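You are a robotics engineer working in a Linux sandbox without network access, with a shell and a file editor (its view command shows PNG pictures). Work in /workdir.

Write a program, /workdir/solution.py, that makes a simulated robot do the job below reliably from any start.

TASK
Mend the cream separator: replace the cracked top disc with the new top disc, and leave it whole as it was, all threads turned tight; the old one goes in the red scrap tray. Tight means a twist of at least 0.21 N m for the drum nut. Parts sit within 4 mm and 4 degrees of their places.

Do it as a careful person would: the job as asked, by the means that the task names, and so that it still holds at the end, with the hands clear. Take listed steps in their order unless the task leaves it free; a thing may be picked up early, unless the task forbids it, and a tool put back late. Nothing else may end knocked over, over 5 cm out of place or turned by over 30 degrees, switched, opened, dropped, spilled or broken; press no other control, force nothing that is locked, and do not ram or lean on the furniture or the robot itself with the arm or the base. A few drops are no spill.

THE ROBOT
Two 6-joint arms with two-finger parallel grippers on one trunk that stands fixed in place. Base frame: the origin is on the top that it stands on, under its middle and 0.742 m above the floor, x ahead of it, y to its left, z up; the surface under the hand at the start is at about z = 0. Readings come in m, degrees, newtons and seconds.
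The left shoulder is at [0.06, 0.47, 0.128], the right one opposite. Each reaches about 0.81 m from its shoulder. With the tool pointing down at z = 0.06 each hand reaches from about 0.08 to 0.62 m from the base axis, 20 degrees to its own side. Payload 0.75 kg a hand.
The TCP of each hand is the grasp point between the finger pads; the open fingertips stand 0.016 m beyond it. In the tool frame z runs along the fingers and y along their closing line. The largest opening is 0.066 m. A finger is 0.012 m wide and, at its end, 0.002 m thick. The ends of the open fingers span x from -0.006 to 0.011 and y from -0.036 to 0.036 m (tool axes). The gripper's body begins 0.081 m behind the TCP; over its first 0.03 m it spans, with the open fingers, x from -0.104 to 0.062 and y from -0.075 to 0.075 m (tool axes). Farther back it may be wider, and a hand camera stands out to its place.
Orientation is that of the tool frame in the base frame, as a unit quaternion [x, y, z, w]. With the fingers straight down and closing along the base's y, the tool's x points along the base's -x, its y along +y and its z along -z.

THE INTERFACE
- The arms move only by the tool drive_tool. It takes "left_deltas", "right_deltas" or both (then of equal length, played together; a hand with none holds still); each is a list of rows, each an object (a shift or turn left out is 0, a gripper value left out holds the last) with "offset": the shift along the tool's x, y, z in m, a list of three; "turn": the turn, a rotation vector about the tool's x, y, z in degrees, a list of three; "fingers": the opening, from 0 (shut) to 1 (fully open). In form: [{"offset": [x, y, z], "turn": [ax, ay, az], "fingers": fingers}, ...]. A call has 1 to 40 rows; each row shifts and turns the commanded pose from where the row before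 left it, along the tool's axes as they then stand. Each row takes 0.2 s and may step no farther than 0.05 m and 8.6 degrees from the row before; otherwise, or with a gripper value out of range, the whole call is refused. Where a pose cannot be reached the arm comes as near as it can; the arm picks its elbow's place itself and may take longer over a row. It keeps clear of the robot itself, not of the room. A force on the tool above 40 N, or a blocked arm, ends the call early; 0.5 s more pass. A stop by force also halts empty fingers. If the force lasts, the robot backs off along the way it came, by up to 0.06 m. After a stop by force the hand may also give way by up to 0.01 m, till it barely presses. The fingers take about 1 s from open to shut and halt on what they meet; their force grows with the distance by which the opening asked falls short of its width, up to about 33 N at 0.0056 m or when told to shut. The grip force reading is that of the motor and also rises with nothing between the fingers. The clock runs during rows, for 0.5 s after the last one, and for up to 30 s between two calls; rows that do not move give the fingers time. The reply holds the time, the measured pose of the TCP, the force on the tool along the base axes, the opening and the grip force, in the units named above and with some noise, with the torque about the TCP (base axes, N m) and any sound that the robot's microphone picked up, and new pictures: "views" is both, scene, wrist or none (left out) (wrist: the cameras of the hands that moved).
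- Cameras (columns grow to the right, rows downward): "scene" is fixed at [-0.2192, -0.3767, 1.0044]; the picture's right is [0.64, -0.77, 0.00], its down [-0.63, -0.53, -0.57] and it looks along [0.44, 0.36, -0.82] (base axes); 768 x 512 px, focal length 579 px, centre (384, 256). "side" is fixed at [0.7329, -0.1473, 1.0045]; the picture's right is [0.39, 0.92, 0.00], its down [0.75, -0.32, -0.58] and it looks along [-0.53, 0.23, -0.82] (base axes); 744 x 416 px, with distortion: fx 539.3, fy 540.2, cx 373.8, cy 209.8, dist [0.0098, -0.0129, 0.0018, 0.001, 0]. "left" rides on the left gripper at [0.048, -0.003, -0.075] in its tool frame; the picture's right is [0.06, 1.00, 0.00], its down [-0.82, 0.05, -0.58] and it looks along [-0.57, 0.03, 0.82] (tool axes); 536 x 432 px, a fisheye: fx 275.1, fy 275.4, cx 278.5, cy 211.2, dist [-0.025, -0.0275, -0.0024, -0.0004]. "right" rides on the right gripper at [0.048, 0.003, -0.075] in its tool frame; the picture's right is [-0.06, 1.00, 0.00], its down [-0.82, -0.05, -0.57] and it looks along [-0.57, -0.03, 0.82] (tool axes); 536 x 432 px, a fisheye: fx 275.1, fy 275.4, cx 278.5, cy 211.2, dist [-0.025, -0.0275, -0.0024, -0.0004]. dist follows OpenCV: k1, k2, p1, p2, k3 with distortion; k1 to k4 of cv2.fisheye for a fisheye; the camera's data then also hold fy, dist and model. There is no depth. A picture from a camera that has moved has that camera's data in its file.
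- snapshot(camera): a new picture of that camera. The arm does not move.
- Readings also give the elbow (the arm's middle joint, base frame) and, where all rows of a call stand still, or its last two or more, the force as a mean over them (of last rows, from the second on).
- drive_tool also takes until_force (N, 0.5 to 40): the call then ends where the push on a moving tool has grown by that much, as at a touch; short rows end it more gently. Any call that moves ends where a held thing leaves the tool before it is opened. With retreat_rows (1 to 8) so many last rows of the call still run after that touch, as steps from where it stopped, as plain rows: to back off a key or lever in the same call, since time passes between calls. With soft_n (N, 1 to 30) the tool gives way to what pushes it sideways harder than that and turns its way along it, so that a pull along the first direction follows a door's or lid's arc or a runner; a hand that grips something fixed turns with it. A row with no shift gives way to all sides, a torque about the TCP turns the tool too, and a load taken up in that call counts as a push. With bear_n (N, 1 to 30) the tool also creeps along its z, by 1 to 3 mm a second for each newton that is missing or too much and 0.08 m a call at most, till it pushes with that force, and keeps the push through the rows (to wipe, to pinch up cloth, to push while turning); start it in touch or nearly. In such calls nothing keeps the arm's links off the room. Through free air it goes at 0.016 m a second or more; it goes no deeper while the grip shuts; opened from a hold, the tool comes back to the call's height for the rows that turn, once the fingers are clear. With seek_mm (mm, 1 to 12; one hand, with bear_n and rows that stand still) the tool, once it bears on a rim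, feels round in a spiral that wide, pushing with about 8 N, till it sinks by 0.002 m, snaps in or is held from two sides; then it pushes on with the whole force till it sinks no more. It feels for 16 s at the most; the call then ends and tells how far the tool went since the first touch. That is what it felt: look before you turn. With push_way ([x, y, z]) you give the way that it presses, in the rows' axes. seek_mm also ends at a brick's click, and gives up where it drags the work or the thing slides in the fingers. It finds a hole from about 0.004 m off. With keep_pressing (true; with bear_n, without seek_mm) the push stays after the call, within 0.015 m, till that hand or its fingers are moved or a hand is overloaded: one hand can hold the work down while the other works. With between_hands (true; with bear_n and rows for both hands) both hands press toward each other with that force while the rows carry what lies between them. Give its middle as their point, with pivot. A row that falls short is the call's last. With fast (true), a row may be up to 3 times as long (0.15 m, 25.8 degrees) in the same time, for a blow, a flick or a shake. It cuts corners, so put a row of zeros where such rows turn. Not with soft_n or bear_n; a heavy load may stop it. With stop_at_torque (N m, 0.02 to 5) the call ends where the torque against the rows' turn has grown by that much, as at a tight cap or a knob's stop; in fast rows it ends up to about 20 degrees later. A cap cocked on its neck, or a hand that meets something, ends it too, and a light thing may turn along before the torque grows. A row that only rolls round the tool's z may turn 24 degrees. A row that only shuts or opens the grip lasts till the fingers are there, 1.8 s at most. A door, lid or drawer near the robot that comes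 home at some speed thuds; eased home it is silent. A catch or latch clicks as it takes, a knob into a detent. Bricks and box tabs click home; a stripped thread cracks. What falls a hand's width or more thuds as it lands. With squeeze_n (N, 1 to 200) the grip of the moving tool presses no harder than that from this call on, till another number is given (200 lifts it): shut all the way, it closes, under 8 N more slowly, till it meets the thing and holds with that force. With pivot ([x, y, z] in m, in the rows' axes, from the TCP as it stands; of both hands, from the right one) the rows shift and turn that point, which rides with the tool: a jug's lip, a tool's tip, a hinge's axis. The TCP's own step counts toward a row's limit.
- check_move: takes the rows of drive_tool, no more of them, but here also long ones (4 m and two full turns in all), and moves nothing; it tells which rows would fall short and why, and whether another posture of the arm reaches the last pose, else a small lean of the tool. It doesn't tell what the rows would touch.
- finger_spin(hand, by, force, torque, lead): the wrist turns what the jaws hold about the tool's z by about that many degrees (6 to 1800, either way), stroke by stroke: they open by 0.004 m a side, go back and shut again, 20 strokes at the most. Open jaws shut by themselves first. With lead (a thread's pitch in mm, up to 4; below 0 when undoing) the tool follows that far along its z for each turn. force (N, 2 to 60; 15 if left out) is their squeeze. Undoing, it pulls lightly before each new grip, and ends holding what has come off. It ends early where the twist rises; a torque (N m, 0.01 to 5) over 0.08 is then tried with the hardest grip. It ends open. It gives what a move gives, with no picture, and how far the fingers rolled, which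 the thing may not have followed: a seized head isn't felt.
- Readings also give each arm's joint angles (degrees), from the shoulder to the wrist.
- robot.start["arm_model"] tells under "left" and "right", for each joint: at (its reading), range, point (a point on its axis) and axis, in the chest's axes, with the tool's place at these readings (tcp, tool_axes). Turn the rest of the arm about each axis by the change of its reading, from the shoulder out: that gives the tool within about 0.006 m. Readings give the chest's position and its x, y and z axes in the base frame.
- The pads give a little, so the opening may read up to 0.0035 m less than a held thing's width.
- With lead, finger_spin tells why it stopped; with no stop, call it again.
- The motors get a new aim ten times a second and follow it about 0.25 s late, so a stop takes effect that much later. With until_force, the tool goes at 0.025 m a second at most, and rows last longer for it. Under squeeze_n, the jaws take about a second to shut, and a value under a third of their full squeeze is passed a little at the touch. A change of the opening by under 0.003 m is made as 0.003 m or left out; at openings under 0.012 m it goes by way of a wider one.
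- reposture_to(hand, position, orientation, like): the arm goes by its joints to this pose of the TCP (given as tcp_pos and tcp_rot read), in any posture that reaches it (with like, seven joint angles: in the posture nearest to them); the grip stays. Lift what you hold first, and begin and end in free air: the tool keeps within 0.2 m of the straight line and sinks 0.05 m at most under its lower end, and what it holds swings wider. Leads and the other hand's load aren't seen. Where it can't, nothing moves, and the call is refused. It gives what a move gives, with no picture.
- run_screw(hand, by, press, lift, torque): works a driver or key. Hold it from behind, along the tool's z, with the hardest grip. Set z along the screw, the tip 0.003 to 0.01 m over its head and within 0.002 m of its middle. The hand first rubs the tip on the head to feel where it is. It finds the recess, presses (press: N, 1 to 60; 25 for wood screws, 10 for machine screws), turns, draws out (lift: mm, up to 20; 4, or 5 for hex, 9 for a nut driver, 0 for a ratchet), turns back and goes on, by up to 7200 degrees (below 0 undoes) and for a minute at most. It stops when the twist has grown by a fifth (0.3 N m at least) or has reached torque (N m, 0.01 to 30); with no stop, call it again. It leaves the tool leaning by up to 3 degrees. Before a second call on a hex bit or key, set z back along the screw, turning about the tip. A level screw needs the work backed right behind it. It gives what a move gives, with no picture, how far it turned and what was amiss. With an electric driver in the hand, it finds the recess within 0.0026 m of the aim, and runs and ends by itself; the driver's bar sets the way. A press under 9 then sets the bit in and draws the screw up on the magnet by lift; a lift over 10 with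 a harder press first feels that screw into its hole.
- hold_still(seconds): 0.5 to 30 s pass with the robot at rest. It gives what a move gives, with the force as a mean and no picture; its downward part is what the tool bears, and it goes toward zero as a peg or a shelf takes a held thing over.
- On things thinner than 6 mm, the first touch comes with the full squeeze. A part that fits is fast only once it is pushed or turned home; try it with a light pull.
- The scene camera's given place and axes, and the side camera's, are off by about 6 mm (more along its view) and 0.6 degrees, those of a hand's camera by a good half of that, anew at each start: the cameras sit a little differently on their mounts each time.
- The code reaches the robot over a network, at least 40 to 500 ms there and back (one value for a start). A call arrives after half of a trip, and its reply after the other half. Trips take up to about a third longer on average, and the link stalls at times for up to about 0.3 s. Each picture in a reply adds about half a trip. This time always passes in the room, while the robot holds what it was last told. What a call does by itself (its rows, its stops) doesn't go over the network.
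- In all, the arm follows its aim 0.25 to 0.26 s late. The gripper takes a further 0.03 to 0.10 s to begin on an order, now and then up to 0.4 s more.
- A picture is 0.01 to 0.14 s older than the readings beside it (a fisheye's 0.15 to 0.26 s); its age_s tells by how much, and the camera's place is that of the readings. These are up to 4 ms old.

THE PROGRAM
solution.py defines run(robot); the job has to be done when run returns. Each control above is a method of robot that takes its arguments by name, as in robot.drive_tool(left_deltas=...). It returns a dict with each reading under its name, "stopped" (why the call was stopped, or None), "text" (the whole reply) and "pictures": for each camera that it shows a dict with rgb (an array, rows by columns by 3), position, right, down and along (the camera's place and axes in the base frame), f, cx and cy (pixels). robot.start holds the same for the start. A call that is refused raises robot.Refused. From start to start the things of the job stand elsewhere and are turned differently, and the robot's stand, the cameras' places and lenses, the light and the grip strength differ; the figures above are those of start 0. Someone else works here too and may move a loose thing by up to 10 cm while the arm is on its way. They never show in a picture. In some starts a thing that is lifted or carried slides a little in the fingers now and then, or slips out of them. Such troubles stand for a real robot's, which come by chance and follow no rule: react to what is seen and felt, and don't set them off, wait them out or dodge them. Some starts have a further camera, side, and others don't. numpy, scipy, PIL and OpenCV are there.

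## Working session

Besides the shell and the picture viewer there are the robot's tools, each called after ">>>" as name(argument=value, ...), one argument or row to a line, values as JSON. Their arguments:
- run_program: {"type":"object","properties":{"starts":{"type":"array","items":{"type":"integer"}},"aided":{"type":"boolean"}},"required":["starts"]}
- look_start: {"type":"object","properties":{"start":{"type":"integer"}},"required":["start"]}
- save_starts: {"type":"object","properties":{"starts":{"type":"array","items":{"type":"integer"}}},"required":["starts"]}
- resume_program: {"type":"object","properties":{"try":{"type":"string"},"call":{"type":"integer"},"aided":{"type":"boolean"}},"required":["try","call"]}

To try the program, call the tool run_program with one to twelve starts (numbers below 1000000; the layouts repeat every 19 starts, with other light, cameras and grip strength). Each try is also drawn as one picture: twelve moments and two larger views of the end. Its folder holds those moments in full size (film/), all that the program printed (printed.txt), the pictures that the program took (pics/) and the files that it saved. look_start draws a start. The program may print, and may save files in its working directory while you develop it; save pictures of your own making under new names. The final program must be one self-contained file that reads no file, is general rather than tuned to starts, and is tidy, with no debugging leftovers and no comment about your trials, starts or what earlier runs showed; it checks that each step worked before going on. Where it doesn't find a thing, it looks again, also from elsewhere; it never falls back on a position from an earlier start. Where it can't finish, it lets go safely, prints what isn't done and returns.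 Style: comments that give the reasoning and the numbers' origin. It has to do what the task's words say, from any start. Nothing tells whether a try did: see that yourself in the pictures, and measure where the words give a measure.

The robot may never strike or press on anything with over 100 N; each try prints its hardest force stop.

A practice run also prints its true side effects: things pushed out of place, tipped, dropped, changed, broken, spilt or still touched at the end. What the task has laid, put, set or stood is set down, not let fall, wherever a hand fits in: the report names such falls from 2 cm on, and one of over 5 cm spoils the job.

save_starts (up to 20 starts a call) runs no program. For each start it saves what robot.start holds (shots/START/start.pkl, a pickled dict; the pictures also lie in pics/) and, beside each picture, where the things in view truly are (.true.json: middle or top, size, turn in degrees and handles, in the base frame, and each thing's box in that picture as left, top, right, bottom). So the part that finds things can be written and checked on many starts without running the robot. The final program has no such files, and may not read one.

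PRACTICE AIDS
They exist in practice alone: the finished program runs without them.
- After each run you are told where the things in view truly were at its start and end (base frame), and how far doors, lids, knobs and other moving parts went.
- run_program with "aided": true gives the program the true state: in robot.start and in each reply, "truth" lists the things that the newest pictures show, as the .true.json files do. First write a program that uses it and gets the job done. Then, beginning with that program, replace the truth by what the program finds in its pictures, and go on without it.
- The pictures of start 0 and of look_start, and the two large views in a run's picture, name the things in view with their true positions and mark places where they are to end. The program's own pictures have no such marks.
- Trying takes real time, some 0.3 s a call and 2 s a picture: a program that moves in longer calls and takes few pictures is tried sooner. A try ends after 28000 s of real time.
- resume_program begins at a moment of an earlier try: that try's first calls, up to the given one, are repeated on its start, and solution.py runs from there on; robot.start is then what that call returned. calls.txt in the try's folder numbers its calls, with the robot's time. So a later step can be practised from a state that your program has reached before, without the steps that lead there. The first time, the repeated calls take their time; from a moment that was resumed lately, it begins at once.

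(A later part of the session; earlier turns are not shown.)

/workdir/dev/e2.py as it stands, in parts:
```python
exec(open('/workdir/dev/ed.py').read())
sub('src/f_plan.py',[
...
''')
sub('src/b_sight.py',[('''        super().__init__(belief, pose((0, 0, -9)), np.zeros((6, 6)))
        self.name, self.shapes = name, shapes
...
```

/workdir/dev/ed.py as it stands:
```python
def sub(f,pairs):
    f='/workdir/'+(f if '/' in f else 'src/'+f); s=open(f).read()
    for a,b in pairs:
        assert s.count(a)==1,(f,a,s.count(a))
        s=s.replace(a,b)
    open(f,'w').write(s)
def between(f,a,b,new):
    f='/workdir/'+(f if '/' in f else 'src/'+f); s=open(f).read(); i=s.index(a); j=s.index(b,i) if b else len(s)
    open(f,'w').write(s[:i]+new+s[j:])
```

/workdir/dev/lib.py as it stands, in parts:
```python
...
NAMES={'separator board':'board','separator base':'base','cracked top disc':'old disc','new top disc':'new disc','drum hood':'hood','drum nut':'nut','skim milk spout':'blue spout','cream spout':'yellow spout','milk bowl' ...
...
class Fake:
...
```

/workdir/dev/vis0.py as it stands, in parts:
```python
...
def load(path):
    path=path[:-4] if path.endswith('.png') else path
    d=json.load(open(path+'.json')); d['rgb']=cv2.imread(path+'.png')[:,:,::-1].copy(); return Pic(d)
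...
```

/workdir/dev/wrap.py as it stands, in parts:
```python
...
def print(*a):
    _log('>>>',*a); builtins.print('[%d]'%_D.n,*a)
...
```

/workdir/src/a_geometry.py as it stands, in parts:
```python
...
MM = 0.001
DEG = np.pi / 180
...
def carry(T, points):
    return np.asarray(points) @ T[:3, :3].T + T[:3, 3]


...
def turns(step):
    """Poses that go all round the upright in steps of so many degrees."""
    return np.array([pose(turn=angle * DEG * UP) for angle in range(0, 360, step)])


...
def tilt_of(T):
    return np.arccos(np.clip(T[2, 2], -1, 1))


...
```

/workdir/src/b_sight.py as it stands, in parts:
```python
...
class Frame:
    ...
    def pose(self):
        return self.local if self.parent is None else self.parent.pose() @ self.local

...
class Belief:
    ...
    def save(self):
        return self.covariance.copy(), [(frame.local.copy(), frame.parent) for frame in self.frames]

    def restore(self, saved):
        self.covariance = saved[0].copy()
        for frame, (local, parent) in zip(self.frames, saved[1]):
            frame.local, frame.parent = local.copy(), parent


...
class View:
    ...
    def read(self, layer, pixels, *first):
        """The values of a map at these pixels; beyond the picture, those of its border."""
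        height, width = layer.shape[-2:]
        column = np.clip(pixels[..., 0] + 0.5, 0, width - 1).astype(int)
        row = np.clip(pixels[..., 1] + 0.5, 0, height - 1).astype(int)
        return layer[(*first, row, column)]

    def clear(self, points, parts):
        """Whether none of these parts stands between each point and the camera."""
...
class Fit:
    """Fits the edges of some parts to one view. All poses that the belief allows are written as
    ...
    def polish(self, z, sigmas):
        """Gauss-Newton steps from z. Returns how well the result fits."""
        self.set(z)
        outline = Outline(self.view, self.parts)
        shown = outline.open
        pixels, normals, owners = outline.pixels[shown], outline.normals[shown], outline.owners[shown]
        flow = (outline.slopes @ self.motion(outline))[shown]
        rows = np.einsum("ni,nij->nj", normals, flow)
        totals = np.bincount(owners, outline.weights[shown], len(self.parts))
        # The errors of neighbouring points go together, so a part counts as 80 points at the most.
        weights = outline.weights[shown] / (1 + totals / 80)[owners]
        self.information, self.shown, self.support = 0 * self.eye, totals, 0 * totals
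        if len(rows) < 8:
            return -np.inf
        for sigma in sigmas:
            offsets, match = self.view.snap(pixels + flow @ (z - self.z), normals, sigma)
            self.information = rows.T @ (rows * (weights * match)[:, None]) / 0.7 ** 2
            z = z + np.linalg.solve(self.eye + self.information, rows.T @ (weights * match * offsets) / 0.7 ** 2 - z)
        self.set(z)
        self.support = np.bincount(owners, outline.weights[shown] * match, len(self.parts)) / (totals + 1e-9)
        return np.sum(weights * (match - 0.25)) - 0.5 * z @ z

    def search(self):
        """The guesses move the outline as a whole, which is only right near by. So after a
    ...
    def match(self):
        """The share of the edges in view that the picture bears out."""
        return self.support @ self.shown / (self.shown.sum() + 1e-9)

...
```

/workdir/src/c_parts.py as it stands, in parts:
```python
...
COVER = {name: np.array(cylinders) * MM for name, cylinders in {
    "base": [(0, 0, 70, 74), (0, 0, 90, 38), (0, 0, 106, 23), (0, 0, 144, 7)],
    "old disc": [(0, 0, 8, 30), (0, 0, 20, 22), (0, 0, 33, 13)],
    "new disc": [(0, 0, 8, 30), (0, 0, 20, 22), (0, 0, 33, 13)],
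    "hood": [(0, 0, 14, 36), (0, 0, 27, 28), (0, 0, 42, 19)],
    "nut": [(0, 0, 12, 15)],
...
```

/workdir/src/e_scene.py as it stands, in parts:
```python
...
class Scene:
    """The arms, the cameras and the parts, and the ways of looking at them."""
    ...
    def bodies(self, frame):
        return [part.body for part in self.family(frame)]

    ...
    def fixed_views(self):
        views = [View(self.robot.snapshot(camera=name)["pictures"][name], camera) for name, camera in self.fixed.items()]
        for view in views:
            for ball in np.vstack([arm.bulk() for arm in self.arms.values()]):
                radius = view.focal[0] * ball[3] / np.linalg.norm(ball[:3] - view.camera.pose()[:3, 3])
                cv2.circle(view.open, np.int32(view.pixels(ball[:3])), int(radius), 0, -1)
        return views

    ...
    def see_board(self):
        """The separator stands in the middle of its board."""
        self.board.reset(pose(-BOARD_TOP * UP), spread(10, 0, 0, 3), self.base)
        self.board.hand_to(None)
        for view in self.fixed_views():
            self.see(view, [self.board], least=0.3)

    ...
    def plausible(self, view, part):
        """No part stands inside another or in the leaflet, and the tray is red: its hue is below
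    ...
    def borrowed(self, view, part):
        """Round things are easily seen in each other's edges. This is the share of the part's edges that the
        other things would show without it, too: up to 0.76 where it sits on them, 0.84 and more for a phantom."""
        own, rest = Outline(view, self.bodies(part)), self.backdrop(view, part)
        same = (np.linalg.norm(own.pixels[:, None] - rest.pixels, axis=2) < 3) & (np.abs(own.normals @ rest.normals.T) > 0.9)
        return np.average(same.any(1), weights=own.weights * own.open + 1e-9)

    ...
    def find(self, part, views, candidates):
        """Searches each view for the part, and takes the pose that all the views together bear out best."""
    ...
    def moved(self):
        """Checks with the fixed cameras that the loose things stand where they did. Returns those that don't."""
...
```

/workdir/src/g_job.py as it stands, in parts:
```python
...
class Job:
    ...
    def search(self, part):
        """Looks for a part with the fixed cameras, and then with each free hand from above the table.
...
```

```bash
cd /workdir; cat dev/t15.py; echo ------; cat dev/t14.py; echo ------; cat dev/t8.py; echo -----; cat dev/wrap.py; echo -----; cat dev/lost2.py; echo ----; cat dev/t9.py; echo; echo ----; cat dev/lib.py
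```

```text
"""t15.py case.pkl n... : the finder for fallen parts"""
exec(open('/workdir/dev/lib.py').read())
ims=[]
for run,n,name,truth,blob in pickle.load(open(sys.argv[1],'rb')):
    if name=='base' or len(sys.argv)>3 and str(n) not in sys.argv[3:]: continue
    scene,views,part=pickle.loads(blob)
    for v in views: v.glare=cv2.erode(np.uint8(v.rgb.min(2) > 240), np.ones((5, 5)))
    ow=Scene.witness; out=[]; t=time.time(); h=COVER[name][:,2].max()
    def wit(self,part,vs):
        r=ow(self,part,vs); out.append('-')
        if r>0: out[-1]=('%.0f/b%.2f %s t%.0f'%(r,self.borrowed(vs[0],part),(carry(part.pose(),[0,0,h/2])/MM).round(0),tilt_of(part.pose())/DEG))+('' if self.plausible(vs[0],part) else 'x')
        return r
    Scene.witness=wit; ok=scene.find(part,views,scene.lying); Scene.witness=ow
    tr=[x for x in truth if NAMES.get(x['name'])==name]
    print(run[9:],n,name,len(views),ok,'%.0fs'%(time.time()-t),(tr[-1]['centre'],tr[-1]['tilt']) if tr else '',' '.join(out),flush=True)
    ims+=[draw(v,[part] if part.found() else [],1,'%s %d'%(run,n)) for v in views]
if ims: sheet(ims,3,sys.argv[2])
------
exec(open('/workdir/dev/lib.py').read())
for f in sys.argv[1:]:
    for run,n,name,truth,blob in pickle.load(open(f,'rb')):
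        scene,views,part=pickle.loads(blob)
        tr=[x for x in truth if NAMES.get(x['name'])==name]; x=tr[-1] if len(tr)<3 else tr[2]; c=np.array(x['centre']); h=COVER[name][:,2].max()
        if 'spout' in name: c=c-0.026*np.array([np.cos(x['yaw']*DEG),np.sin(x['yaw']*DEG),0])
        ow=Scene.witness; out=[]
        def wit(self,part,vs):
            r=ow(self,part,vs)
            if r>0: out.append('%s%.0f/b%.2f'%('T' if np.linalg.norm(carry(part.pose(),[0,0,h/2])-c)<0.011 else 'FALSE',r,self.borrowed(vs[0],part))+('' if self.plausible(vs[0],part) else 'x'))
            return r
        Scene.witness=wit; ok=scene.find(part,views); Scene.witness=ow
        print(run[9:],n,name,ok and ('good' if np.linalg.norm(carry(part.pose(),[0,0,h/2])-c)<0.011 else 'WRONG'),' '.join(out),flush=True)
------
exec(open('/workdir/dev/lib.py').read())
for i in map(int,sys.argv[1:]):
    r=Fake(abs(i))
    if i<0: r.start['pictures'].pop('side')
    s=Scene(r); t=time.time(); out=[]
    for n in ('base','tray','new disc'):
        p=s.parts[n]; ok=s.find(p,s.fixed_views())
        if n=='base': s.see_board(); s.moved()
        d=inverse(r.true[n])@p.pose()
        out.append('%s %s %s yaw %.1f'%(n,ok,((p.pose()[:3,3]-r.true[n][:3,3])/MM).round(0) if ok else '',(heading_of(p.pose())/DEG+90)%180-90))
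    print(i,'%.0fs'%(time.time()-t),' | '.join(out),'seats',[round(heading_of(s.seats[n].pose())/DEG,1) for n in ('blue spout','yellow spout')],flush=True)
-----


# =================================================================== development wrapper
import os, pickle, sys, time, traceback, builtins
np.set_printoptions(precision=2, suppress=True, linewidth=200)
_NAMES={'separator board':'board','separator base':'base','cracked top disc':'old disc','new top disc':'new disc','drum hood':'hood','drum nut':'nut','skim milk spout':'blue spout','cream spout':'yellow spout','milk bowl':'bowl','red scrap tray':'tray'}
class _D: n=0; f=None; job=None; last=None; true={}; clock=0; pic=0; depth=0; drop=None; drops=0
def _log(*a): _D.f.write(' '.join(str(x) for x in a)+'\n'); _D.f.flush()
def print(*a):
    _log('>>>',*a); builtins.print('[%d]'%_D.n,*a)
class _Robot:
    def __init__(s,r): s.r=r; s.start=r.start; s.Refused=r.Refused
    def _truth(s,rep):
        for t in rep.get('truth',[]):
            if t['name'] in _NAMES and 'centre' in t: _D.true[_NAMES[t['name']]]=(t,_D.n)
    def snapshot(s,camera):
        rep=s.r.snapshot(camera=camera); _D.n+=1; s._truth(rep); pickle.dump(('snapshot',camera,rep),_D.pk); _D.pk.flush(); return rep
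    def drive_tool(s,**k):
        side='left' if 'left_deltas' in k else 'right'; rows=k[side+'_deltas']
        if _D.drop is not None and _D.job.scene.arms[side].held and len(k)==2 and 'fingers' not in rows[0]:
            if _D.drop<len(rows):
                n=_D.drop; _D.drop=None; a=_D.job.scene.arms[side]; print('DROP',a.held.name,n,'of',len(rows))
                s._drive(**{side+'_deltas':rows[:n]+[dict(rows[n],fingers=min(1,(a.opening+0.01)/0.066))],'views':'none'})
                rep=s._drive(**{side+'_deltas':[{'fingers':0},{}],'views':'none'}); return rep
            _D.drop-=len(rows)
        return s._drive(**k)
    def _drive(s,**k):
        rep=s.r.drive_tool(**k); _D.n+=1; side='left' if 'left_deltas' in k else 'right'; rows=k[side+'_deltas']; _D.clock=rep['clock']
        pickle.dump(('drive',k,rep),_D.pk); _D.pk.flush()
        d=np.sum([r.get('offset',[0,0,0]) for r in rows],0)*1000; t=np.sum([r.get('turn',[0,0,0]) for r in rows],0)
        extra=[l for l in rep['text'].split('\n') if l.strip() and not l.startswith(('clock','left_','right_','chest','right joints','left joints'))]
        _log('    %d %.0fs'%(_D.n,rep['clock']),side[0],len(rows),'d',d.round(1),t.round(1),{a:b for a,b in k.items() if 'deltas' not in a and a!='views'} or '',rows[0].get('fingers',''),'->',(np.array(rep[side+'_tcp_pos'])*1000).round(1),'F',rep[side+'_wrist_force'],'T',rep[side+'_wrist_torque'],'op %.1f'%(rep[side+'_opening']*1000),rep[side+'_grasp_force'],'j',rep[side+'_joint angles'][-1],(rep['stopped'] or '')[:110],[e for e in extra if not e.startswith('stopped')] or '')
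        return rep
def _draw(view,parts,text):
    S=1.5; im=cv2.resize(view.rgb,None,fx=S,fy=S,interpolation=cv2.INTER_CUBIC)
    m=cv2.resize(view.open,im.shape[1::-1],interpolation=cv2.INTER_NEAREST); cs,_=cv2.findContours(m,cv2.RETR_LIST,cv2.CHAIN_APPROX_SIMPLE); cv2.drawContours(im,cs,-1,(0,90,255),1)
    o=Outline(view,parts); px=o.pixels[o.open]
    if len(px):
        off,g=view.snap(px,o.normals[o.open],1.0)
        for (u,v),k in zip(px,g):
            x,y=int(round((u+.5)*S-1)),int(round((v+.5)*S-1)); im[max(y,0):y+2,max(x,0):x+2]=(0,255,0) if k>0.4 else (255,0,255)
    if view.fisheye: im=im[::-1,::-1].copy()
    cv2.putText(im,text,(3,18),0,0.6,(0,0,0),4); cv2.putText(im,text,(3,18),0,0.6,(0,255,255),1)
    os.makedirs('ov',exist_ok=True); cv2.imwrite('ov/%04d_%s.jpg'%(_D.n,text.split()[1]),im[:,:,::-1])
def _wrap(cls,name,after=None,say=False):
    f=getattr(cls,name)
    def g(self,*a,**k):
        if say: _log('  '*_D.depth+'== %d %s'%(_D.n,name),*[getattr(x,'name',getattr(x,'side',x if isinstance(x,str) else '')) for x in a])
        r=None; _D.depth+=say
        try: r=f(self,*a,**k); return r
        finally:
            _D.depth-=say
            if after: after(self,r,*a,**k)
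    setattr(cls,name,g)
def _tp(t):
    n=_NAMES[t['name']]; c=np.array(t['centre']); yaw=t['yaw']*DEG
    if 'spout' in n: c=c-0.026*np.array([np.cos(yaw),np.sin(yaw),0])
    return c,t['size'][2]
def _state(p):
    T=p.pose(); s='%s %s tilt %.1f yaw %.1f'%(p.name,(T[:3,3]/MM).round(1),np.degrees(np.arccos(min(T[2,2],1))),np.degrees(np.arctan2(T[1,0],T[0,0])))
    if p.name in _D.true and _D.true[p.name][1]>=_D.n-1:
        t=_D.true[p.name][0]; c,h=_tp(t); s+=' [err %s tilt %s yaw %s]'%(((carry(T,[0,0,h/2])-c)/MM).round(0),t['tilt'],t['yaw'])
    return s
def _afit(self,r,*a,**k): _D.last=(_D.last or [])+['%.0f/%.2f/n%.0f/z%.1f'%(self.score,self.match(),self.shown.sum(),np.linalg.norm(self.z))]
_wrap(Fit,'search',_afit)
def _afollow(self,r,view,part,*a,**k):
    pipe=len(a)>1
    if r or any(not x.startswith('-inf') for x in _D.last or []): _log('      see','hand' if view.fisheye else 'fixed',r,' '.join(_D.last or []),'PIPE' if pipe else '',_state(part), ('rel %s %s'%((part.local[:3,3]/MM).round(1),(turn_of(part.local)/DEG).round(1)) if part.parent is not None and not isinstance(part.parent,Arm) else ''), 'seat %.1f'%(heading_of(self.seats[part.name].pose())/DEG) if pipe else '')
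    _D.last=None; _D.view=view
_wrap(Scene,'follow',_afollow)
def _amiss(self,r,part,views):
    _log('      missing',r,' '.join(_D.last or []),_state(part)); _D.last=None
_wrap(Scene,'missing',_amiss)
def _afind(self,r,part,views,*a,**k):
    _log('      FIND',r,' '.join(_D.last or []),_state(part)); _D.last=None
_wrap(Scene,'find',_afind)
def _aviews(self,r,*a,**k): _D.views=r
_wrap(Scene,'fixed_views',_aviews)
def _found(s): return [p for p in s.belief.parts if p.found()]
def _asurvey(self,r,*a,**k):
    for v,n in zip(_D.views,self.fixed): _draw(v,_found(self),'%d %s'%(_D.n,n))
_wrap(Scene,'moved',_asurvey)
def _alook(self,r,arm,aim=None,*a,**k):
    _draw(_D.view,_found(self.scene),'%d %s'%(_D.n,arm.side))
    if isinstance(aim,Part) and aim.parent is not None: _log('        ',_state(aim))
    if arm.held and aim is not None:
        d=inverse(aim.pose())@arm.held.pose(); _log('         held rel aim',(d[:3,3]/MM).round(1),(turn_of(d)/DEG).round(1))
_wrap(Job,'look',_alook)
def _anear(self,r,target,within,height,point):
    if sys._getframe(2).f_code.co_name=='align':
        _log('         miss',((carry(target,point)-carry(self.pose(),point))/MM).round(1),'%.1f deg'%(np.linalg.norm(turn_of(inverse(self.pose())@target))/DEG),r)
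_wrap(Arm,'near',_anear)
_wrap(Arm,'lower',lambda self,r,*a,**k:_log('         lower left %.1f'%((r or 0)/MM)))
for _n in [n for n in vars(Job) if not n.startswith('_') and n not in ('look','rolled','nut_height','in_place','undone','on_thread') and callable(vars(Job)[n])]: _wrap(Job,_n,say=True)
_wrap(Job,'stroke',lambda self,r,arm,*a,**k:_log('         NUT %.1f'%(self.nut_height()/MM),r,'%.2f'%arm.twist))
_wrap(Job,'tighten',lambda self,r,arm,*a,**k:_log('         TWIST',r))
_wrap(Job,'take_stock',lambda self,r,*a,**k:_log('         STOCK',[p.name for p in self.undone()][:1],' | '.join('%s %s %s'%(p.name,(p.local[:3,3]/MM).round(1),(turn_of(p.local)/DEG).round(1)) for p in self.scene.family(self.base)[1:])))
_wrap(Job,'comes_off',lambda self,r,arm,*a,**k:_log('         PULL %.1f'%(self.nut_height()/MM),r))
def _atake(self,r,arm,part):
    _D.job=self; _D.drop=int(_D.dice.integers(6,30)) if _D.dice.random()<_DROP and _D.drops<3 and sys._getframe(3).f_code.co_name!='comes_off' else None; _D.drops+=_D.drop is not None
_wrap(Job,'take_up',_atake)
_wrap(Scene,'pipe_contrast',lambda self,r,view,spout:r is not None and r.max()>0.3 and _log('      PIPE TURN',spout.name,3*r.argmax(),'%.2f'%r.max()))
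_run=run
def run(robot):
    _D.dice=np.random.default_rng(int(robot.start['pictures']['scene']['rgb'].sum()))
    if _D.dice.random()<_NOSIDE: robot.start['pictures'].pop('side',None); builtins.print('NO SIDE')
    _D.f=open('log.txt','w'); _D.pk=open('log.pkl','wb'); pickle.dump(('start',None,robot.start),_D.pk); t=time.time(); c=time.process_time()
    try: _run(_Robot(robot))
    except Exception:
        _log(traceback.format_exc()); builtins.print('[%d]'%_D.n,''.join(traceback.format_exc().splitlines(True)[-3:]))
    builtins.print('calls',_D.n,'clock',_D.clock,'real %.0f cpu %.0f'%(time.time()-t,time.process_time()-c))
-----
"""lost2.py run... : stores the state at every search for a lost part with fixed views or hand views (replays the run's own program)"""
import sys,pickle,os,numpy as np,re
RUN=os.path.abspath(sys.argv[1]); last=int(sys.argv[2])
exec(compile(open(RUN+'/solution.py').read().split('# =================================================================== development wrapper')[0],'solution.py','exec'))
L=[]
with open(RUN+'/log.pkl','rb') as f:
    while True:
        try: L.append(pickle.load(f))
        except EOFError: break
drops={int(x) for x in re.findall(r'\[(\d+)\] DROP',open(RUN+'/printed.txt').read())}
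class Done(BaseException): pass
class R:
    start=L[0][2]; n=0; Refused=KeyError
    def nxt(s,kind):
        s.n+=1+(s.n in drops)
        if s.n>=min(len(L),last) or L[s.n][0]!=kind: raise Done
        return L[s.n][2]
    def snapshot(s,camera): return s.nxt('snapshot')
    def drive_tool(s,**k): return s.nxt('drive')
    def __reduce__(s): return (int,())
r=R(); out=[]; orig=Scene.find
def find(self,part,views,*a,**k):
    if r.n>int(sys.argv[3]):
        truth=[t for k_,a_,rep in L[r.n-2:r.n+40] for t in rep.get('truth',[]) if 'centre' in t]
        out.append((os.path.basename(RUN),r.n,part.name,truth,pickle.dumps((self,views,part))))
    return orig(self,part,views,*a,**k)
Scene.find=find; print_=print; print=lambda *a:None
try: Job(r).work()
except Done: pass
print_(os.path.basename(RUN),r.n,last,[o[1:3] for o in out]); pickle.dump(out,open('/workdir/cases/tilt_%s.pkl'%os.path.basename(RUN),'wb'))
----
exec(open('/workdir/dev/lib.py').read())
ims=[]
for i in map(int,sys.argv[1:]):
    r=Fake(i); s=Scene(r); pl=Planner(s); P=s.parts; t=time.time()
    for n in ('base','board','tray','new disc'): P[n].reset(r.true[n],spread(1,1,1,1))
    if r.T['new disc']['tilt']: P['new disc'].local=P['new disc'].local@pose(turn=(0,0,-r.T['new disc']['yaw']*DEG))@pose((0.004,0,0),(0,-16*DEG,0))
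    steps=[(n,s.board) for n in ('bowl','yellow spout','blue spout','nut','hood')]+[('old disc',s.tray),('new disc',s.seats['old disc'])]+[(n,s.seats[n]) for n in ('hood','nut','blue spout','yellow spout','bowl')]
    im=np.full((300,480,3),255,np.uint8); px=lambda p:(int(240-p[1]*450),int(280-p[0]*450)); out=[]
    c=r.true['board'][:3,3]; cv2.rectangle(im,px(c+[.16,.38,0]),px(c-[.16,.38,0]),(150,150,150))
    for k,(n,onto) in enumerate(steps):
        res=pl.plan(P[n],onto)
        if res is None: out.append(n+' NONE'); break
        cost,arm,g,goal=res; T0=P[n].pose()@g; P[n].reset(goal,spread(1,1,1,1),onto); T1=P[n].pose()@g
        if onto is s.board: P[n].hand_to(None)
        out.append('%s %s %.1f L%.0f r%.0f>%.0f'%(n[:4],arm.side[0],cost,np.degrees(np.arccos(-T0[2,2])),arm.roll(T0)/DEG,arm.roll(T1)/DEG)+(' b%.0f'%(np.degrees(np.arctan2(g[1,3],g[0,3]))) if 'spout' in n else ''))
        if k<7:
            for T in (T0,T1): cv2.line(im,px(T[:3,3]),px(T[:3,3]+T[:3,0]*0.03),(255,0,0) if arm.side=='left' else (0,150,0),2)
        if k==4:
            for x,y,_,rad in pl.obstacles(): cv2.circle(im,px((x,y)),int(rad*450),(0,0,0))
    cv2.putText(im,str(i),(5,20),0,0.6,(0,0,0)); ims.append(im)
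    print(i,'%.0fs'%(time.time()-t),' | '.join(out))
sheet(ims,3)

----
"""loads the engine from src and adds dev helpers"""
import glob,os,pickle,json,sys,time
for _f in sorted(glob.glob('/workdir/src/*.py')):
    exec(compile(open(_f).read(),_f,'exec'))
np.set_printoptions(precision=3, suppress=True, linewidth=200)
NAMES={'separator board':'board','separator base':'base','cracked top disc':'old disc','new top disc':'new disc','drum hood':'hood','drum nut':'nut','skim milk spout':'blue spout','cream spout':'yellow spout','milk bowl':'bowl','red scrap tray':'tray'}
def readlog(run):
    out=[]
    with open(run+'/log.pkl','rb') as f:
        while True:
            try: out.append(pickle.load(f))
            except EOFError: break
    return out
def campose(p):
    R=np.array([p['right'],p['down'],p['along']],float).T; u,_,vt=np.linalg.svd(R); return pose(p['position'],u@vt)
def truepose(t):
    n=NAMES[t['name']]; c=np.array(t['centre']); h=t['size'][2]; yaw=t['yaw']*DEG
    if n in('board','base'): yaw+=np.pi/2
    T=pose(c-[0,0,h/2],(0,0,yaw))
    if 'spout' in n: T=T@pose((-0.026,0,0))
    return T
def draw(view,parts,S=1.5,text=''):
    im=cv2.resize(view.rgb,None,fx=S,fy=S,interpolation=cv2.INTER_CUBIC)
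    m=cv2.resize(view.open,im.shape[1::-1],interpolation=cv2.INTER_NEAREST); cs,_=cv2.findContours(m,cv2.RETR_LIST,cv2.CHAIN_APPROX_SIMPLE); cv2.drawContours(im,cs,-1,(0,90,255),1)
    if parts:
        o=Outline(view,parts); px=o.pixels[o.open]
        if len(px):
            off,g=view.snap(px,o.normals[o.open],1.0)
            for (u,v),k in zip(px,g):
                x,y=int(round((u+.5)*S-1)),int(round((v+.5)*S-1)); im[max(y,0):y+2,max(x,0):x+2]=(0,255,0) if k>0.4 else (255,0,255)
    if view.fisheye: im=im[::-1,::-1].copy()
    for k,l in enumerate(text.split('\n')): cv2.putText(im,l,(3,14+14*k),0,0.45,(0,0,0),3); cv2.putText(im,l,(3,14+14*k),0,0.45,(0,255,255),1)
    return im
def sheet(ims,cols=3,out='/workdir/v/a.png'):
    h=max(i.shape[0] for i in ims); w=max(i.shape[1] for i in ims)
    W=np.zeros((h*((len(ims)+cols-1)//cols),w*min(cols,len(ims)),3),np.uint8)
    for k,i in enumerate(ims): W[k//cols*h:k//cols*h+i.shape[0],k%cols*w:k%cols*w+i.shape[1]]=i
    cv2.imwrite(out,W[:,:,::-1])

class Fake:
    def __init__(s,i):
        s.start=pickle.load(open(f'/workdir/shots/{i}/start.pkl','rb')); s.T={}
        for f in glob.glob(f'/workdir/shots/{i}/pics/*.true.json'):
            for t in json.load(open(f))['things']:
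                if t['name'] in NAMES: s.T[NAMES[t['name']]]=t
        c=s.T['bowl']['centre']; s.true={n:truepose(t) for n,t in s.T.items()}
        s.true['base']=pose((c[0],c[1],0.012)); s.true['board']=pose((c[0],c[1],0))
    def snapshot(s,camera): return {'pictures':{camera:s.start['pictures'][camera]}}
```

```bash
cd /workdir; export OMP_NUM_THREADS=1 OPENBLAS_NUM_THREADS=1; (python dev/t15.py cases/tilt_024_start54545.pkl v/b.png > v/b.txt 2>&1 &  python dev/t15.py cases/tilt_025_start200002.pkl v/c.png > v/c.txt 2>&1; wait); cut -c1-400 v/b.txt v/c.txt
```

```text
Still running in the background as job /tmp/bash_jobs.1000/e0a69220d7ba (pid 9212).
```

```bash
cd /workdir; cut -c1-420 v/b.txt v/c.txt
```

```text
54545 46 bowl 2 True 73s ([0.465, -0.106, 0.081], 61) - - - - - - - 18/b0.00 [ 462. -105.   83.] t71 - 24/b0.00 [506. 152. 128.] t49 - - - - 31/b0.09 [ 476. -109.   82.] t60 -
54545 49 bowl 1 True 32s ([0.465, -0.106, 0.081], 61) - 23/b0.00 [497. 147. 140.] t49 - 19/b0.09 [ 478. -108.   81.] t59 - - 21/b0.08 [ 475. -108.   80.] t59 -
54545 52 bowl 2 True 64s ([0.465, -0.106, 0.081], 61) - - - - - - - - - 26/b0.00 [499. 151. 135.] t49 19/b0.09 [ 478. -108.   81.] t59 - - 21/b0.08 [ 475. -108.   80.] t59 - -
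54545 56 bowl 2 True 71s ([0.465, -0.106, 0.081], 61) 30/b0.00 [275.  40.  83.] t78 28/b0.00 [270. 148.  94.] t78 27/b0.00 [202.  96. 121.] t102 - - - - - - 19/b0.09 [ 478. -109.   80.] t59 21/b0.09 [ 475. -108.   80.] t59 - - - - 20/b0.10 [ 476. -104.   79.] t59
54545 60 bowl 2 True 72s ([0.465, -0.106, 0.081], 61) 26/b0.03 [202. -36. 103.] t104 31/b0.00 [198.  47. 103.] t104 - - - 39/b0.00 [542. 171.  92.] t126x - - - - - - - - - -
54545 64 bowl 2 True 67s ([0.465, -0.106, 0.081], 61) - 28/b0.75 [ 255. -224.   76.] t78 - - - - - - 9/b0.04 [474. -99.  83.] t110 22/b0.00 [497. 146. 140.] t49 - 25/b0.09 [ 470. -104.   86.] t58 - 23/b0.09 [ 473. -106.   87.] t58 - -
200002 113 blue spout 3 True 102s  89/b0.07 [272. 110.  67.] t40 88/b0.06 [273. 109.  67.] t40 - 52/b0.07 [274. 108.  65.] t140 - 83/b0.06 [273. 110.  67.] t40 - 85/b0.07 [273. 110.  67.] t40 84/b0.02 [274. 109.  68.] t41 - - - - - 79/b0.02 [273. 107.  66.] t40 - - 76/b0.14 [276. 107.  69.] t41 - - - - 24/b0.09 [337.  20. 162.] t56 -
200002 118 blue spout 2 True 61s  56/b0.01 [273. 110.  67.] t40 - - - - - - 36/b0.02 [272. 109.  64.] t43 45/b0.07 [274. 110.  65.] t41 31/b0.02 [275. 109.  58.] t33 - 36/b0.01 [291.  89.  29.] t37 33/b0.02 [286.  97.  37.] t29 - 25/b0.05 [278. 111.  37.] t32 29/b0.06 [285. 104.  55.] t63
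200002 122 blue spout 3 True 98s  86/b0.12 [273. 109.  68.] t41 - - 85/b0.12 [273. 109.  68.] t40 - 33/b0.16 [277. 103.  58.] t124 - - 85/b0.02 [273. 109.  67.] t41 - - - - - - 78/b0.01 [273. 108.  67.] t40 71/b0.09 [274. 108.  68.] t41 41/b0.02 [273. 106.  62.] t38 - - 37/b0.03 [271.  94.  54.] t39 - - -
200002 127 blue spout 3 True 102s  86/b0.10 [273. 110.  67.] t41 82/b0.10 [274. 109.  67.] t41 - - 40/b0.07 [277. 105.  59.] t139 - - - 88/b0.02 [273. 110.  67.] t40 - - - - - 77/b0.02 [274. 107.  66.] t40 - - 69/b0.13 [275. 107.  69.] t42 34/b0.02 [270.  99.  54.] t36 - 67/b0.01 [274. 110.  60.] t39 - - -
200002 132 blue spout 3 True 102s  80/b0.05 [273. 110.  67.] t40 41/b0.00 [519. 228.  79.] t122x - - 79/b0.05 [273. 110.  67.] t40 - - - 78/b0.02 [274. 110.  67.] t40 - - - - - - - - - - - - - - -
200002 137 blue spout 3 True 93s  - - - - - - - - 56/b0.02 [273. 110.  67.] t40 - - - - - - - 45/b0.08 [274. 110.  65.] t41 32/b0.03 [291.  90.  31.] t37 22/b0.00 [293.  90.  22.] t35 38/b0.02 [290.  90.  32.] t37 31/b0.02 [292.  91.  32.] t39 - 27/b0.04 [293. 102.  32.] t61 -
200002 142 blue spout 3 True 100s  - - - - - 48/b0.03 [276. 105.  63.] t47 - - 73/b0.02 [272. 110.  69.] t43 - - 65/b0.02 [272. 110.  66.] t43 - - - - 60/b0.09 [275. 108.  67.] t41 55/b0.02 [275. 106.  61.] t41 39/b0.03 [291.  89.  33.] t36 30/b0.01 [292.  91.  29.] t45 22/b0.05 [281. 127.  52.] t44 - 17/b0.00 [293.  90.  15.] t35 -
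200002 147 blue spout 3 True 103s  19/b0.00 [321.  45.  74.] t60 - - - - - 38/b0.00 [512.  99.  85.] t122x - 84/b0.01 [273. 110.  67.] t40 - - - - 75/b0.02 [273. 108.  66.] t40 - - 75/b0.09 [274. 109.  68.] t41 - - - 42/b0.03 [278. 111.  49.] t40 - - -
```

```bash
cd /workdir; export OMP_NUM_THREADS=1 OPENBLAS_NUM_THREADS=1
python - <<'E'
exec(open('/workdir/dev/ed.py').read())
sub('b_sight.py',[("""        self.support = np.bincount(owners, outline.weights[shown] * match, len(self.parts)) / (totals + 1e-9)
""","""        self.support = np.bincount(owners, outline.weights[shown] * match, len(self.parts)) / (totals + 1e-9)
        ways = np.square(normals @ turns(30)[:6, :2, 0].T) ** 2 * weights[:, None]
        self.weakest = np.min(match @ ways / (ways.sum(0) + 1e-9))
""")])
E
cat > dev/t16.py <<'E'
exec(open('/workdir/dev/lib.py').read())
mode=sys.argv[1]
for f in sys.argv[2:]:
    f,*ns=f.split(':')
    for run,n,name,truth,blob in pickle.load(open(f,'rb')):
        if ns and str(n) not in ns: continue
        scene,views,part=pickle.loads(blob)
        for v in views: v.glare=cv2.erode(np.uint8(v.rgb.min(2) > 240), np.ones((5, 5)))
        tr=[x for x in truth if NAMES.get(x['name'])==name]; h=COVER[name][:,2].max()
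        if tr:
            x=tr[-1] if len(tr)<3 else tr[2]; c=np.array(x['centre'])
            if 'spout' in name: c=c-0.026*np.array([np.cos(x['yaw']*DEG),np.sin(x['yaw']*DEG),0])
        else: c=np.array([.273,.110,.067])
        ow=Scene.witness; os_=Fit.search; out=[]; fits=[]
        def srch(self):
            r=os_(self); fits.append('%s%.2f/w%.2f/n%.0f'%('h' if self.view.fisheye else 'f',self.match(),getattr(self,'weakest',0),self.shown.sum())); return r
        def wit(self,part,vs):
            fits.clear(); r=ow(self,part,vs); m=carry(part.pose(),[0,0,h/2])
            if r>0: out.append('   %s %.0f b%.2f %s t%.0f '%('T' if np.linalg.norm(m-c)<0.016 else 'FALSE',r,self.borrowed(vs[0],part),(m/MM).round(0),tilt_of(part.pose())/DEG)+('' if self.plausible(vs[0],part) else 'x ')+' '.join(fits))
            return r
        Scene.witness=wit; Fit.search=srch; ok=scene.find(part,views,getattr(scene,mode)); Scene.witness=ow; Fit.search=os_
        print(run[9:],n,name,ok and ('good' if np.linalg.norm(carry(part.pose(),[0,0,h/2])-c)<0.016 else 'WRONG'),*out,sep='\n' if 0 else ' ',end='\n',flush=True) if 0 else print(run[9:],n,name,ok and ('good' if np.linalg.norm(carry(part.pose(),[0,0,h/2])-c)<0.016 else 'WRONG'),'\n'+'\n'.join(out),flush=True)
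E
(python dev/t16.py lying cases/tilt_024_start54545.pkl:46:52:56:60:64 > v/b.txt 2>&1 &  python dev/t16.py lying cases/tilt_025_start200002.pkl:113:118 cases/tilt_024_start98989.pkl > v/c.txt 2>&1; wait); cut -c1-200 v/b.txt v/c.txt
```

```text
54545 46 bowl good 
   T 18 b0.00 [ 462. -105.   83.] t71 h0.76/w0.60/n72 f0.45/w0.34/n62
   FALSE 24 b0.00 [506. 152. 128.] t49 f0.70/w0.23/n180 h0.00/w0.00/n0
   T 31 b0.09 [ 476. -109.   82.] t60 f0.74/w0.65/n65 h0.71/w0.64/n215
54545 52 bowl WRONG 
   FALSE 26 b0.00 [499. 151. 135.] t49 f0.71/w0.30/n181 h0.53/w0.46/n19
   T 19 b0.09 [ 478. -108.   81.] t59 f0.86/w0.82/n64 h0.40/w0.29/n45
   T 21 b0.08 [ 475. -108.   80.] t59 f0.86/w0.82/n62 h0.38/w0.28/n45
54545 56 bowl WRONG 
   FALSE 30 b0.00 [275.  40.  83.] t78 h0.80/w0.08/n175 f0.29/w0.16/n190
   FALSE 28 b0.00 [270. 148.  94.] t78 h0.72/w0.14/n242 f0.27/w0.18/n204
   FALSE 27 b0.00 [202.  96. 121.] t102 h0.72/w0.04/n233 f0.26/w0.13/n133
   T 19 b0.09 [ 478. -109.   80.] t59 f0.86/w0.82/n64 h0.34/w0.21/n41
   T 21 b0.09 [ 475. -108.   80.] t59 f0.86/w0.82/n62 h0.33/w0.18/n42
   T 20 b0.10 [ 476. -104.   79.] t59 f0.84/w0.80/n63 h0.61/w0.44/n20
54545 60 bowl WRONG 
   FALSE 26 b0.03 [202. -36. 103.] t104 h0.70/w0.04/n234 f0.27/w0.21/n122
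   FALSE 31 b0.00 [198.  47. 103.] t104 h0.77/w0.04/n237 f0.26/w0.19/n128
   FALSE 39 b0.00 [542. 171.  92.] t126 x h0.79/w0.19/n190 f0.60/w0.58/n105
54545 64 bowl WRONG 
   FALSE 28 b0.75 [ 255. -224.   76.] t78 h0.75/w0.26/n213 f0.33/w0.30/n166
   T 9 b0.04 [474. -99.  83.] t110 f0.67/w0.60/n46 h0.51/w0.44/n17
   FALSE 22 b0.00 [497. 146. 140.] t49 f0.70/w0.47/n145 h0.00/w0.00/n0
   T 25 b0.09 [ 470. -104.   86.] t58 f0.87/w0.83/n62 h0.57/w0.54/n21
   T 23 b0.09 [ 473. -106.   87.] t58 f0.87/w0.84/n64 h0.61/w0.55/n21
200002 113 blue spout good 
   T 89 b0.07 [272. 110.  67.] t40 h0.84/w0.84/n358 f0.81/w0.79/n185 f0.78/w0.77/n81
   T 88 b0.06 [273. 109.  67.] t40 h0.85/w0.84/n357 f0.81/w0.79/n184 f0.77/w0.76/n82
   T 52 b0.07 [274. 108.  65.] t140 h0.75/w0.72/n182 f0.69/w0.62/n104 f0.73/w0.70/n40
   T 83 b0.06 [273. 110.  67.] t40 h0.84/w0.83/n355 f0.81/w0.79/n184 f0.77/w0.76/n82
   T 85 b0.07 [273. 110.  67.] t40 h0.85/w0.84/n357 f0.81/w0.79/n183 f0.78/w0.76/n82
   T 84 b0.02 [274. 109.  68.] t41 f0.78/w0.75/n185 h0.83/w0.82/n358 f0.77/w0.75/n83
   T 79 b0.02 [273. 107.  66.] t40 f0.81/w0.79/n181 h0.84/w0.84/n357 f0.74/w0.73/n83
   T 76 b0.14 [276. 107.  69.] t41 f0.79/w0.77/n89 h0.84/w0.83/n353 f0.80/w0.78/n186
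   FALSE 24 b0.09 [337.  20. 162.] t56 f0.78/w0.36/n53 h0.56/w0.45/n56 f0.47/w0.34/n151
200002 118 blue spout good 
   T 56 b0.01 [273. 110.  67.] t40 f0.82/w0.81/n180 f0.76/w0.74/n127
   T 36 b0.02 [272. 109.  64.] t43 f0.76/w0.73/n181 f0.64/w0.61/n126
   T 45 b0.07 [274. 110.  65.] t41 f0.77/w0.74/n122 f0.78/w0.77/n185
   T 31 b0.02 [275. 109.  58.] t33 f0.75/w0.73/n101 f0.62/w0.56/n176
   FALSE 36 b0.01 [291.  89.  29.] t37 f0.78/w0.74/n114 f0.53/w0.51/n141
   FALSE 33 b0.02 [286.  97.  37.] t29 f0.75/w0.71/n102 f0.56/w0.50/n160
   FALSE 25 b0.05 [278. 111.  37.] t32 f0.71/w0.65/n97 f0.65/w0.60/n171
   FALSE 29 b0.06 [285. 104.  55.] t63 f0.66/w0.63/n90 f0.57/w0.55/n159
98989 666 bowl good 
   T 35 b0.10 [ 394. -151.   86.] t83 h0.82/w0.80/n81 f0.00/w0.00/n0 f0.77/w0.74/n45
   T 35 b0.10 [ 394. -149.   86.] t83 h0.82/w0.80/n79 f0.00/w0.00/n0 f0.76/w0.73/n45
```

```bash
cd /workdir; export OMP_NUM_THREADS=1 OPENBLAS_NUM_THREADS=1
cat > dev/t8.py <<'E'
exec(open('/workdir/dev/lib.py').read())
for i in map(int,sys.argv[1:]):
    r=Fake(abs(i))
    if i<0: r.start['pictures'].pop('side')
    s=Scene(r); t=time.time(); out=[]
    for n in ('base','tray','new disc'):
        p=s.parts[n]; vs=s.fixed_views(); ok=s.find(p,vs,s.standing)
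        w=''
        if ok:
            sv=s.belief.save()
            for v in vs:
                f=Fit(v,s.bodies(p)).search(); w+=' %.2f/w%.2f'%(f.match(),getattr(f,'weakest',0)); s.belief.restore(sv)
        if n=='base': s.see_board(); s.moved()
        out.append('%s %s %s%s'%(n[:4],int(ok),((p.pose()[:3,3]-r.true[n][:3,3])/MM).round(0) if ok else '',w))
    print(i,'%.0fs'%(time.time()-t),' | '.join(out),flush=True)
E
ls shots | tr '\n' ' '
(python dev/t8.py 0 1 2 3 4 5 6 7 8 9 10 11 12 13 14 15 16 17 18 > v/b.txt 2>&1 &  python dev/t8.py 1003 2011 3057 4120 5555 6001 7777 8123 9042 10101 21212 32323 43434 54545 65656 76767 87878 98989 123456 654321 > v/c.txt 2>&1; wait); cut -c1-200 v/b.txt v/c.txt
```

```text
0 1 10 1003 10101 11 12 123456 13 14 15 16 17 18 2 2011 21212 3 3057 32323 4 4120 43434 5 54545 5555 6 6001 654321 65656 7 76767 7777 8 8123 87878 9 9042 98989 0 22s base 1 [ 0. -2.  0.] 0.84/w0.81 0.85/w0.82 | tray 1 [-1. -9. -0.] 0.74/w0.71 0.77/w0.69 | new  1 [ 1. -8.  2.] 0.77/w0.73 0.96/w0.94
1 21s base 1 [-2.  2. -0.] 0.83/w0.81 0.83/w0.81 | tray 1 [-4.  7. -0.] 0.75/w0.70 0.79/w0.75 | new  1 [-2.  3. -1.] 0.84/w0.82 0.80/w0.80
2 24s base 1 [-5. -1. -0.] 0.85/w0.84 0.84/w0.84 | tray 1 [-5. -4. -0.] 0.83/w0.78 0.77/w0.71 | new  1 [-3. -3.  1.] 0.84/w0.80 0.86/w0.84
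3 24s base 1 [ 3. -3. -0.] 0.87/w0.86 0.84/w0.81 | tray 1 [ 2. -4. -0.] 0.86/w0.83 0.66/w0.63 | new  1 [ 3. -4. -0.] 0.85/w0.82 0.79/w0.77
4 23s base 1 [-1. -6. -0.] 0.87/w0.85 0.86/w0.84 | tray 1 [ -2. -12.  -0.] 0.79/w0.71 0.80/w0.77 | new  1 [ -1. -13.  -0.] 0.83/w0.82 0.77/w0.69
5 22s base 1 [ 1. -3. -0.] 0.87/w0.87 0.80/w0.76 | tray 1 [ 0. -7. -0.] 0.68/w0.59 0.78/w0.75 | new  1 [ 2. -4. -1.] 0.81/w0.76 0.72/w0.67
6 21s base 1 [-0. -3. -0.] 0.81/w0.79 0.86/w0.84 | tray 1 [-4.  1. -0.] 0.79/w0.72 0.00/w0.00 | new  1 [-1. -2. -0.] 0.82/w0.79 0.74/w0.72
7 24s base 1 [ 2. -5. -0.] 0.84/w0.82 0.76/w0.73 | tray 1 [ 0. -5. -0.] 0.72/w0.68 0.74/w0.69 | new  1 [ 2. -7. -0.] 0.71/w0.69 0.71/w0.62
8 25s base 1 [ 1. -3. -0.] 0.84/w0.80 0.83/w0.83 | tray 1 [ 1. -7. -0.] 0.71/w0.68 0.75/w0.68 | new  1 [ 6. -7.  1.] 0.79/w0.76 0.81/w0.75
9 24s base 1 [-1. -6. -0.] 0.86/w0.83 0.82/w0.83 | tray 1 [-1. -5. -0.] 0.81/w0.74 0.76/w0.66 | new  1 [ 0. -7. -0.] 0.80/w0.76 0.77/w0.75
10 25s base 1 [-2.  1. -0.] 0.83/w0.83 0.79/w0.76 | tray 1 [-3. -1. -0.] 0.81/w0.78 0.75/w0.64 | new  1 [ 1. -2.  1.] 0.77/w0.71 0.74/w0.73
11 20s base 1 [ 0. -5. -0.] 0.85/w0.84 0.80/w0.78 | tray 1 [-2. -3. -0.] 0.82/w0.75 0.82/w0.75 | new  1 [ 4. -7.  1.] 0.81/w0.77 0.68/w0.64
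12 25s base 1 [ 1.  3. -0.] 0.88/w0.87 0.76/w0.74 | tray 1 [-0. -3. -0.] 0.73/w0.63 0.79/w0.73 | new  1 [ 1.  1. -0.] 0.78/w0.77 0.62/w0.57
13 23s base 1 [-5. -3. -0.] 0.85/w0.82 0.80/w0.75 | tray 1 [-3. -8. -0.] 0.72/w0.69 0.75/w0.75 | new  1 [-3. -6. -0.] 0.78/w0.74 0.78/w0.75
14 25s base 1 [-3. -1. -0.] 0.82/w0.79 0.85/w0.85 | tray 1 [-2. -4. -0.] 0.82/w0.76 0.77/w0.71 | new  1 [-3. -3.  1.] 0.81/w0.78 0.76/w0.75
15 25s base 1 [-3.  1. -0.] 0.84/w0.83 0.81/w0.74 | tray 1 [-3. -5. -0.] 0.79/w0.71 0.79/w0.72 | new  1 [-2. -3. -0.] 0.80/w0.78 0.72/w0.66
16 25s base 1 [-5.  1.  0.] 0.88/w0.88 0.78/w0.73 | tray 1 [-6. -3. -0.] 0.84/w0.78 0.73/w0.63 | new  1 [-4. -3. -0.] 0.83/w0.77 0.74/w0.68
17 23s base 1 [-7.  5. -0.] 0.88/w0.86 0.81/w0.73 | tray 1 [-7.  5. -0.] 0.83/w0.77 0.77/w0.71 | new  1 [-7.  3. -0.] 0.84/w0.82 0.69/w0.60
18 20s base 1 [-1. -3.  0.] 0.84/w0.80 0.78/w0.75 | tray 1 [-4.  1.  0.] 0.00/w0.00 0.79/w0.77 | new  1 [-1. -4. -1.] 0.00/w0.00 0.79/w0.76
1003 21s base 1 [-3.  1. -0.] 0.87/w0.85 0.81/w0.77 | tray 1 [-3.  5. -0.] 0.82/w0.77 0.36/w0.24 | new  1 [-2.  1. -1.] 0.87/w0.86 0.71/w0.69
2011 20s base 1 [-1. -3. -0.] 0.84/w0.81 0.82/w0.82 | tray 1 [ -3. -11.  -0.] 0.83/w0.72 0.78/w0.74 | new  1 [-2. -8.  1.] 0.77/w0.74 0.83/w0.78
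3057 23s base 1 [-9.  7.  0.] 0.85/w0.83 0.80/w0.79 | tray 1 [-10.   5.  -0.] 0.73/w0.61 0.74/w0.67 | new  1 [-8.  6. -0.] 0.83/w0.81 0.71/w0.65
4120 23s base 1 [-4.  7. -0.] 0.83/w0.81 0.80/w0.75 | tray 1 [-5.  5. -0.] 0.74/w0.62 0.72/w0.67 | new  1 [-5.  8.  1.] 0.83/w0.79 0.78/w0.75
5555 23s base 1 [-0.  5.  0.] 0.88/w0.89 0.83/w0.80 | tray 1 [0. 2. 0.] 0.79/w0.77 0.72/w0.70 | new  1 [ 1.  4. -0.] 0.83/w0.82 0.73/w0.70
6001 25s base 1 [ 2. -3.  0.] 0.87/w0.86 0.86/w0.87 | tray 1 [ 1. -8. -0.] 0.81/w0.76 0.77/w0.73 | new  1 [ 1. -7.  1.] 0.87/w0.86 0.83/w0.82
7777 21s base 1 [ 1.  7. -0.] 0.82/w0.79 0.83/w0.82 | tray 1 [-0. 10. -0.] 0.00/w0.26 0.79/w0.76 | new  1 [ 1.  6. -0.] 0.72/w0.65 0.81/w0.79
8123 24s base 1 [-0.  4. -0.] 0.85/w0.82 0.81/w0.76 | tray 1 [-1.  3. -0.] 0.72/w0.72 0.74/w0.73 | new  1 [2. 3. 1.] 0.79/w0.76 0.82/w0.79
9042 20s base 1 [ 1.  5. -0.] 0.84/w0.83 0.82/w0.80 | tray 1 [ 0. -1. -0.] 0.77/w0.70 0.71/w0.67 | new  1 [ 1.  2. -1.] 0.84/w0.79 0.75/w0.74
10101 24s base 1 [-5.  2.  0.] 0.84/w0.79 0.85/w0.84 | tray 1 [-6. -0. -0.] 0.81/w0.72 0.77/w0.73 | new  1 [-6.  1. -0.] 0.75/w0.72 0.84/w0.83
21212 23s base 1 [ 2.  1. -0.] 0.84/w0.83 0.80/w0.78 | tray 1 [ 0. -5. -0.] 0.81/w0.75 0.77/w0.75 | new  1 [ 5. -2.  1.] 0.85/w0.83 0.74/w0.73
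32323 22s base 1 [ 5.  2. -0.] 0.80/w0.80 0.84/w0.82 | tray 1 [ 5.  4. -0.] 0.81/w0.74 0.49/w0.18 | new  1 [ 5.  1. -0.] 0.78/w0.76 0.76/w0.73
43434 23s base 1 [-2. -3.  0.] 0.86/w0.87 0.84/w0.82 | tray 1 [-3. -5. -0.] 0.79/w0.76 0.77/w0.72 | new  1 [-0. -6.  2.] 0.83/w0.79 0.81/w0.79
54545 24s base 1 [-1. -5. -0.] 0.85/w0.82 0.79/w0.72 | tray 1 [-4. -4. -0.] 0.79/w0.73 0.77/w0.72 | new  1 [-2. -7. -1.] 0.80/w0.78 0.71/w0.68
65656 25s base 1 [ 5. -0. -0.] 0.86/w0.84 0.84/w0.80 | tray 1 [ 6. -7. -0.] 0.80/w0.78 0.83/w0.82 | new  1 [11. -7.  1.] 0.83/w0.82 0.77/w0.76
76767 23s base 1 [ 4. -4. -0.] 0.86/w0.84 0.85/w0.85 | tray 1 [ 3. -9. -0.] 0.81/w0.79 0.72/w0.66 | new  1 [ 5. -6. -0.] 0.79/w0.75 0.77/w0.74
87878 22s base 1 [ 4. -0. -0.] 0.84/w0.81 0.80/w0.79 | tray 1 [ 2.  1. -0.] 0.84/w0.82 0.82/w0.75 | new  1 [ 3. -1. -1.] 0.81/w0.77 0.78/w0.75
98989 22s base 1 [ 5.  3. -0.] 0.84/w0.82 0.77/w0.74 | tray 1 [2. 8. 0.] 0.00/w0.00 0.73/w0.70 | new  1 [ 6.  3. -1.] 0.00/w0.00 0.80/w0.77
123456 21s base 1 [ 8. -2.  0.] 0.83/w0.82 0.83/w0.84 | tray 1 [ 9. -1. -0.] 0.80/w0.74 0.77/w0.68 | new  1 [ 9. -3. -0.] 0.80/w0.76 0.73/w0.67
654321 20s base 1 [-1.  2. -0.] 0.86/w0.86 0.83/w0.79 | tray 1 [-2. -1. -0.] 0.81/w0.74 0.79/w0.77 | new  1 [-0.  1. -0.] 0.84/w0.79 0.77/w0.75
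```

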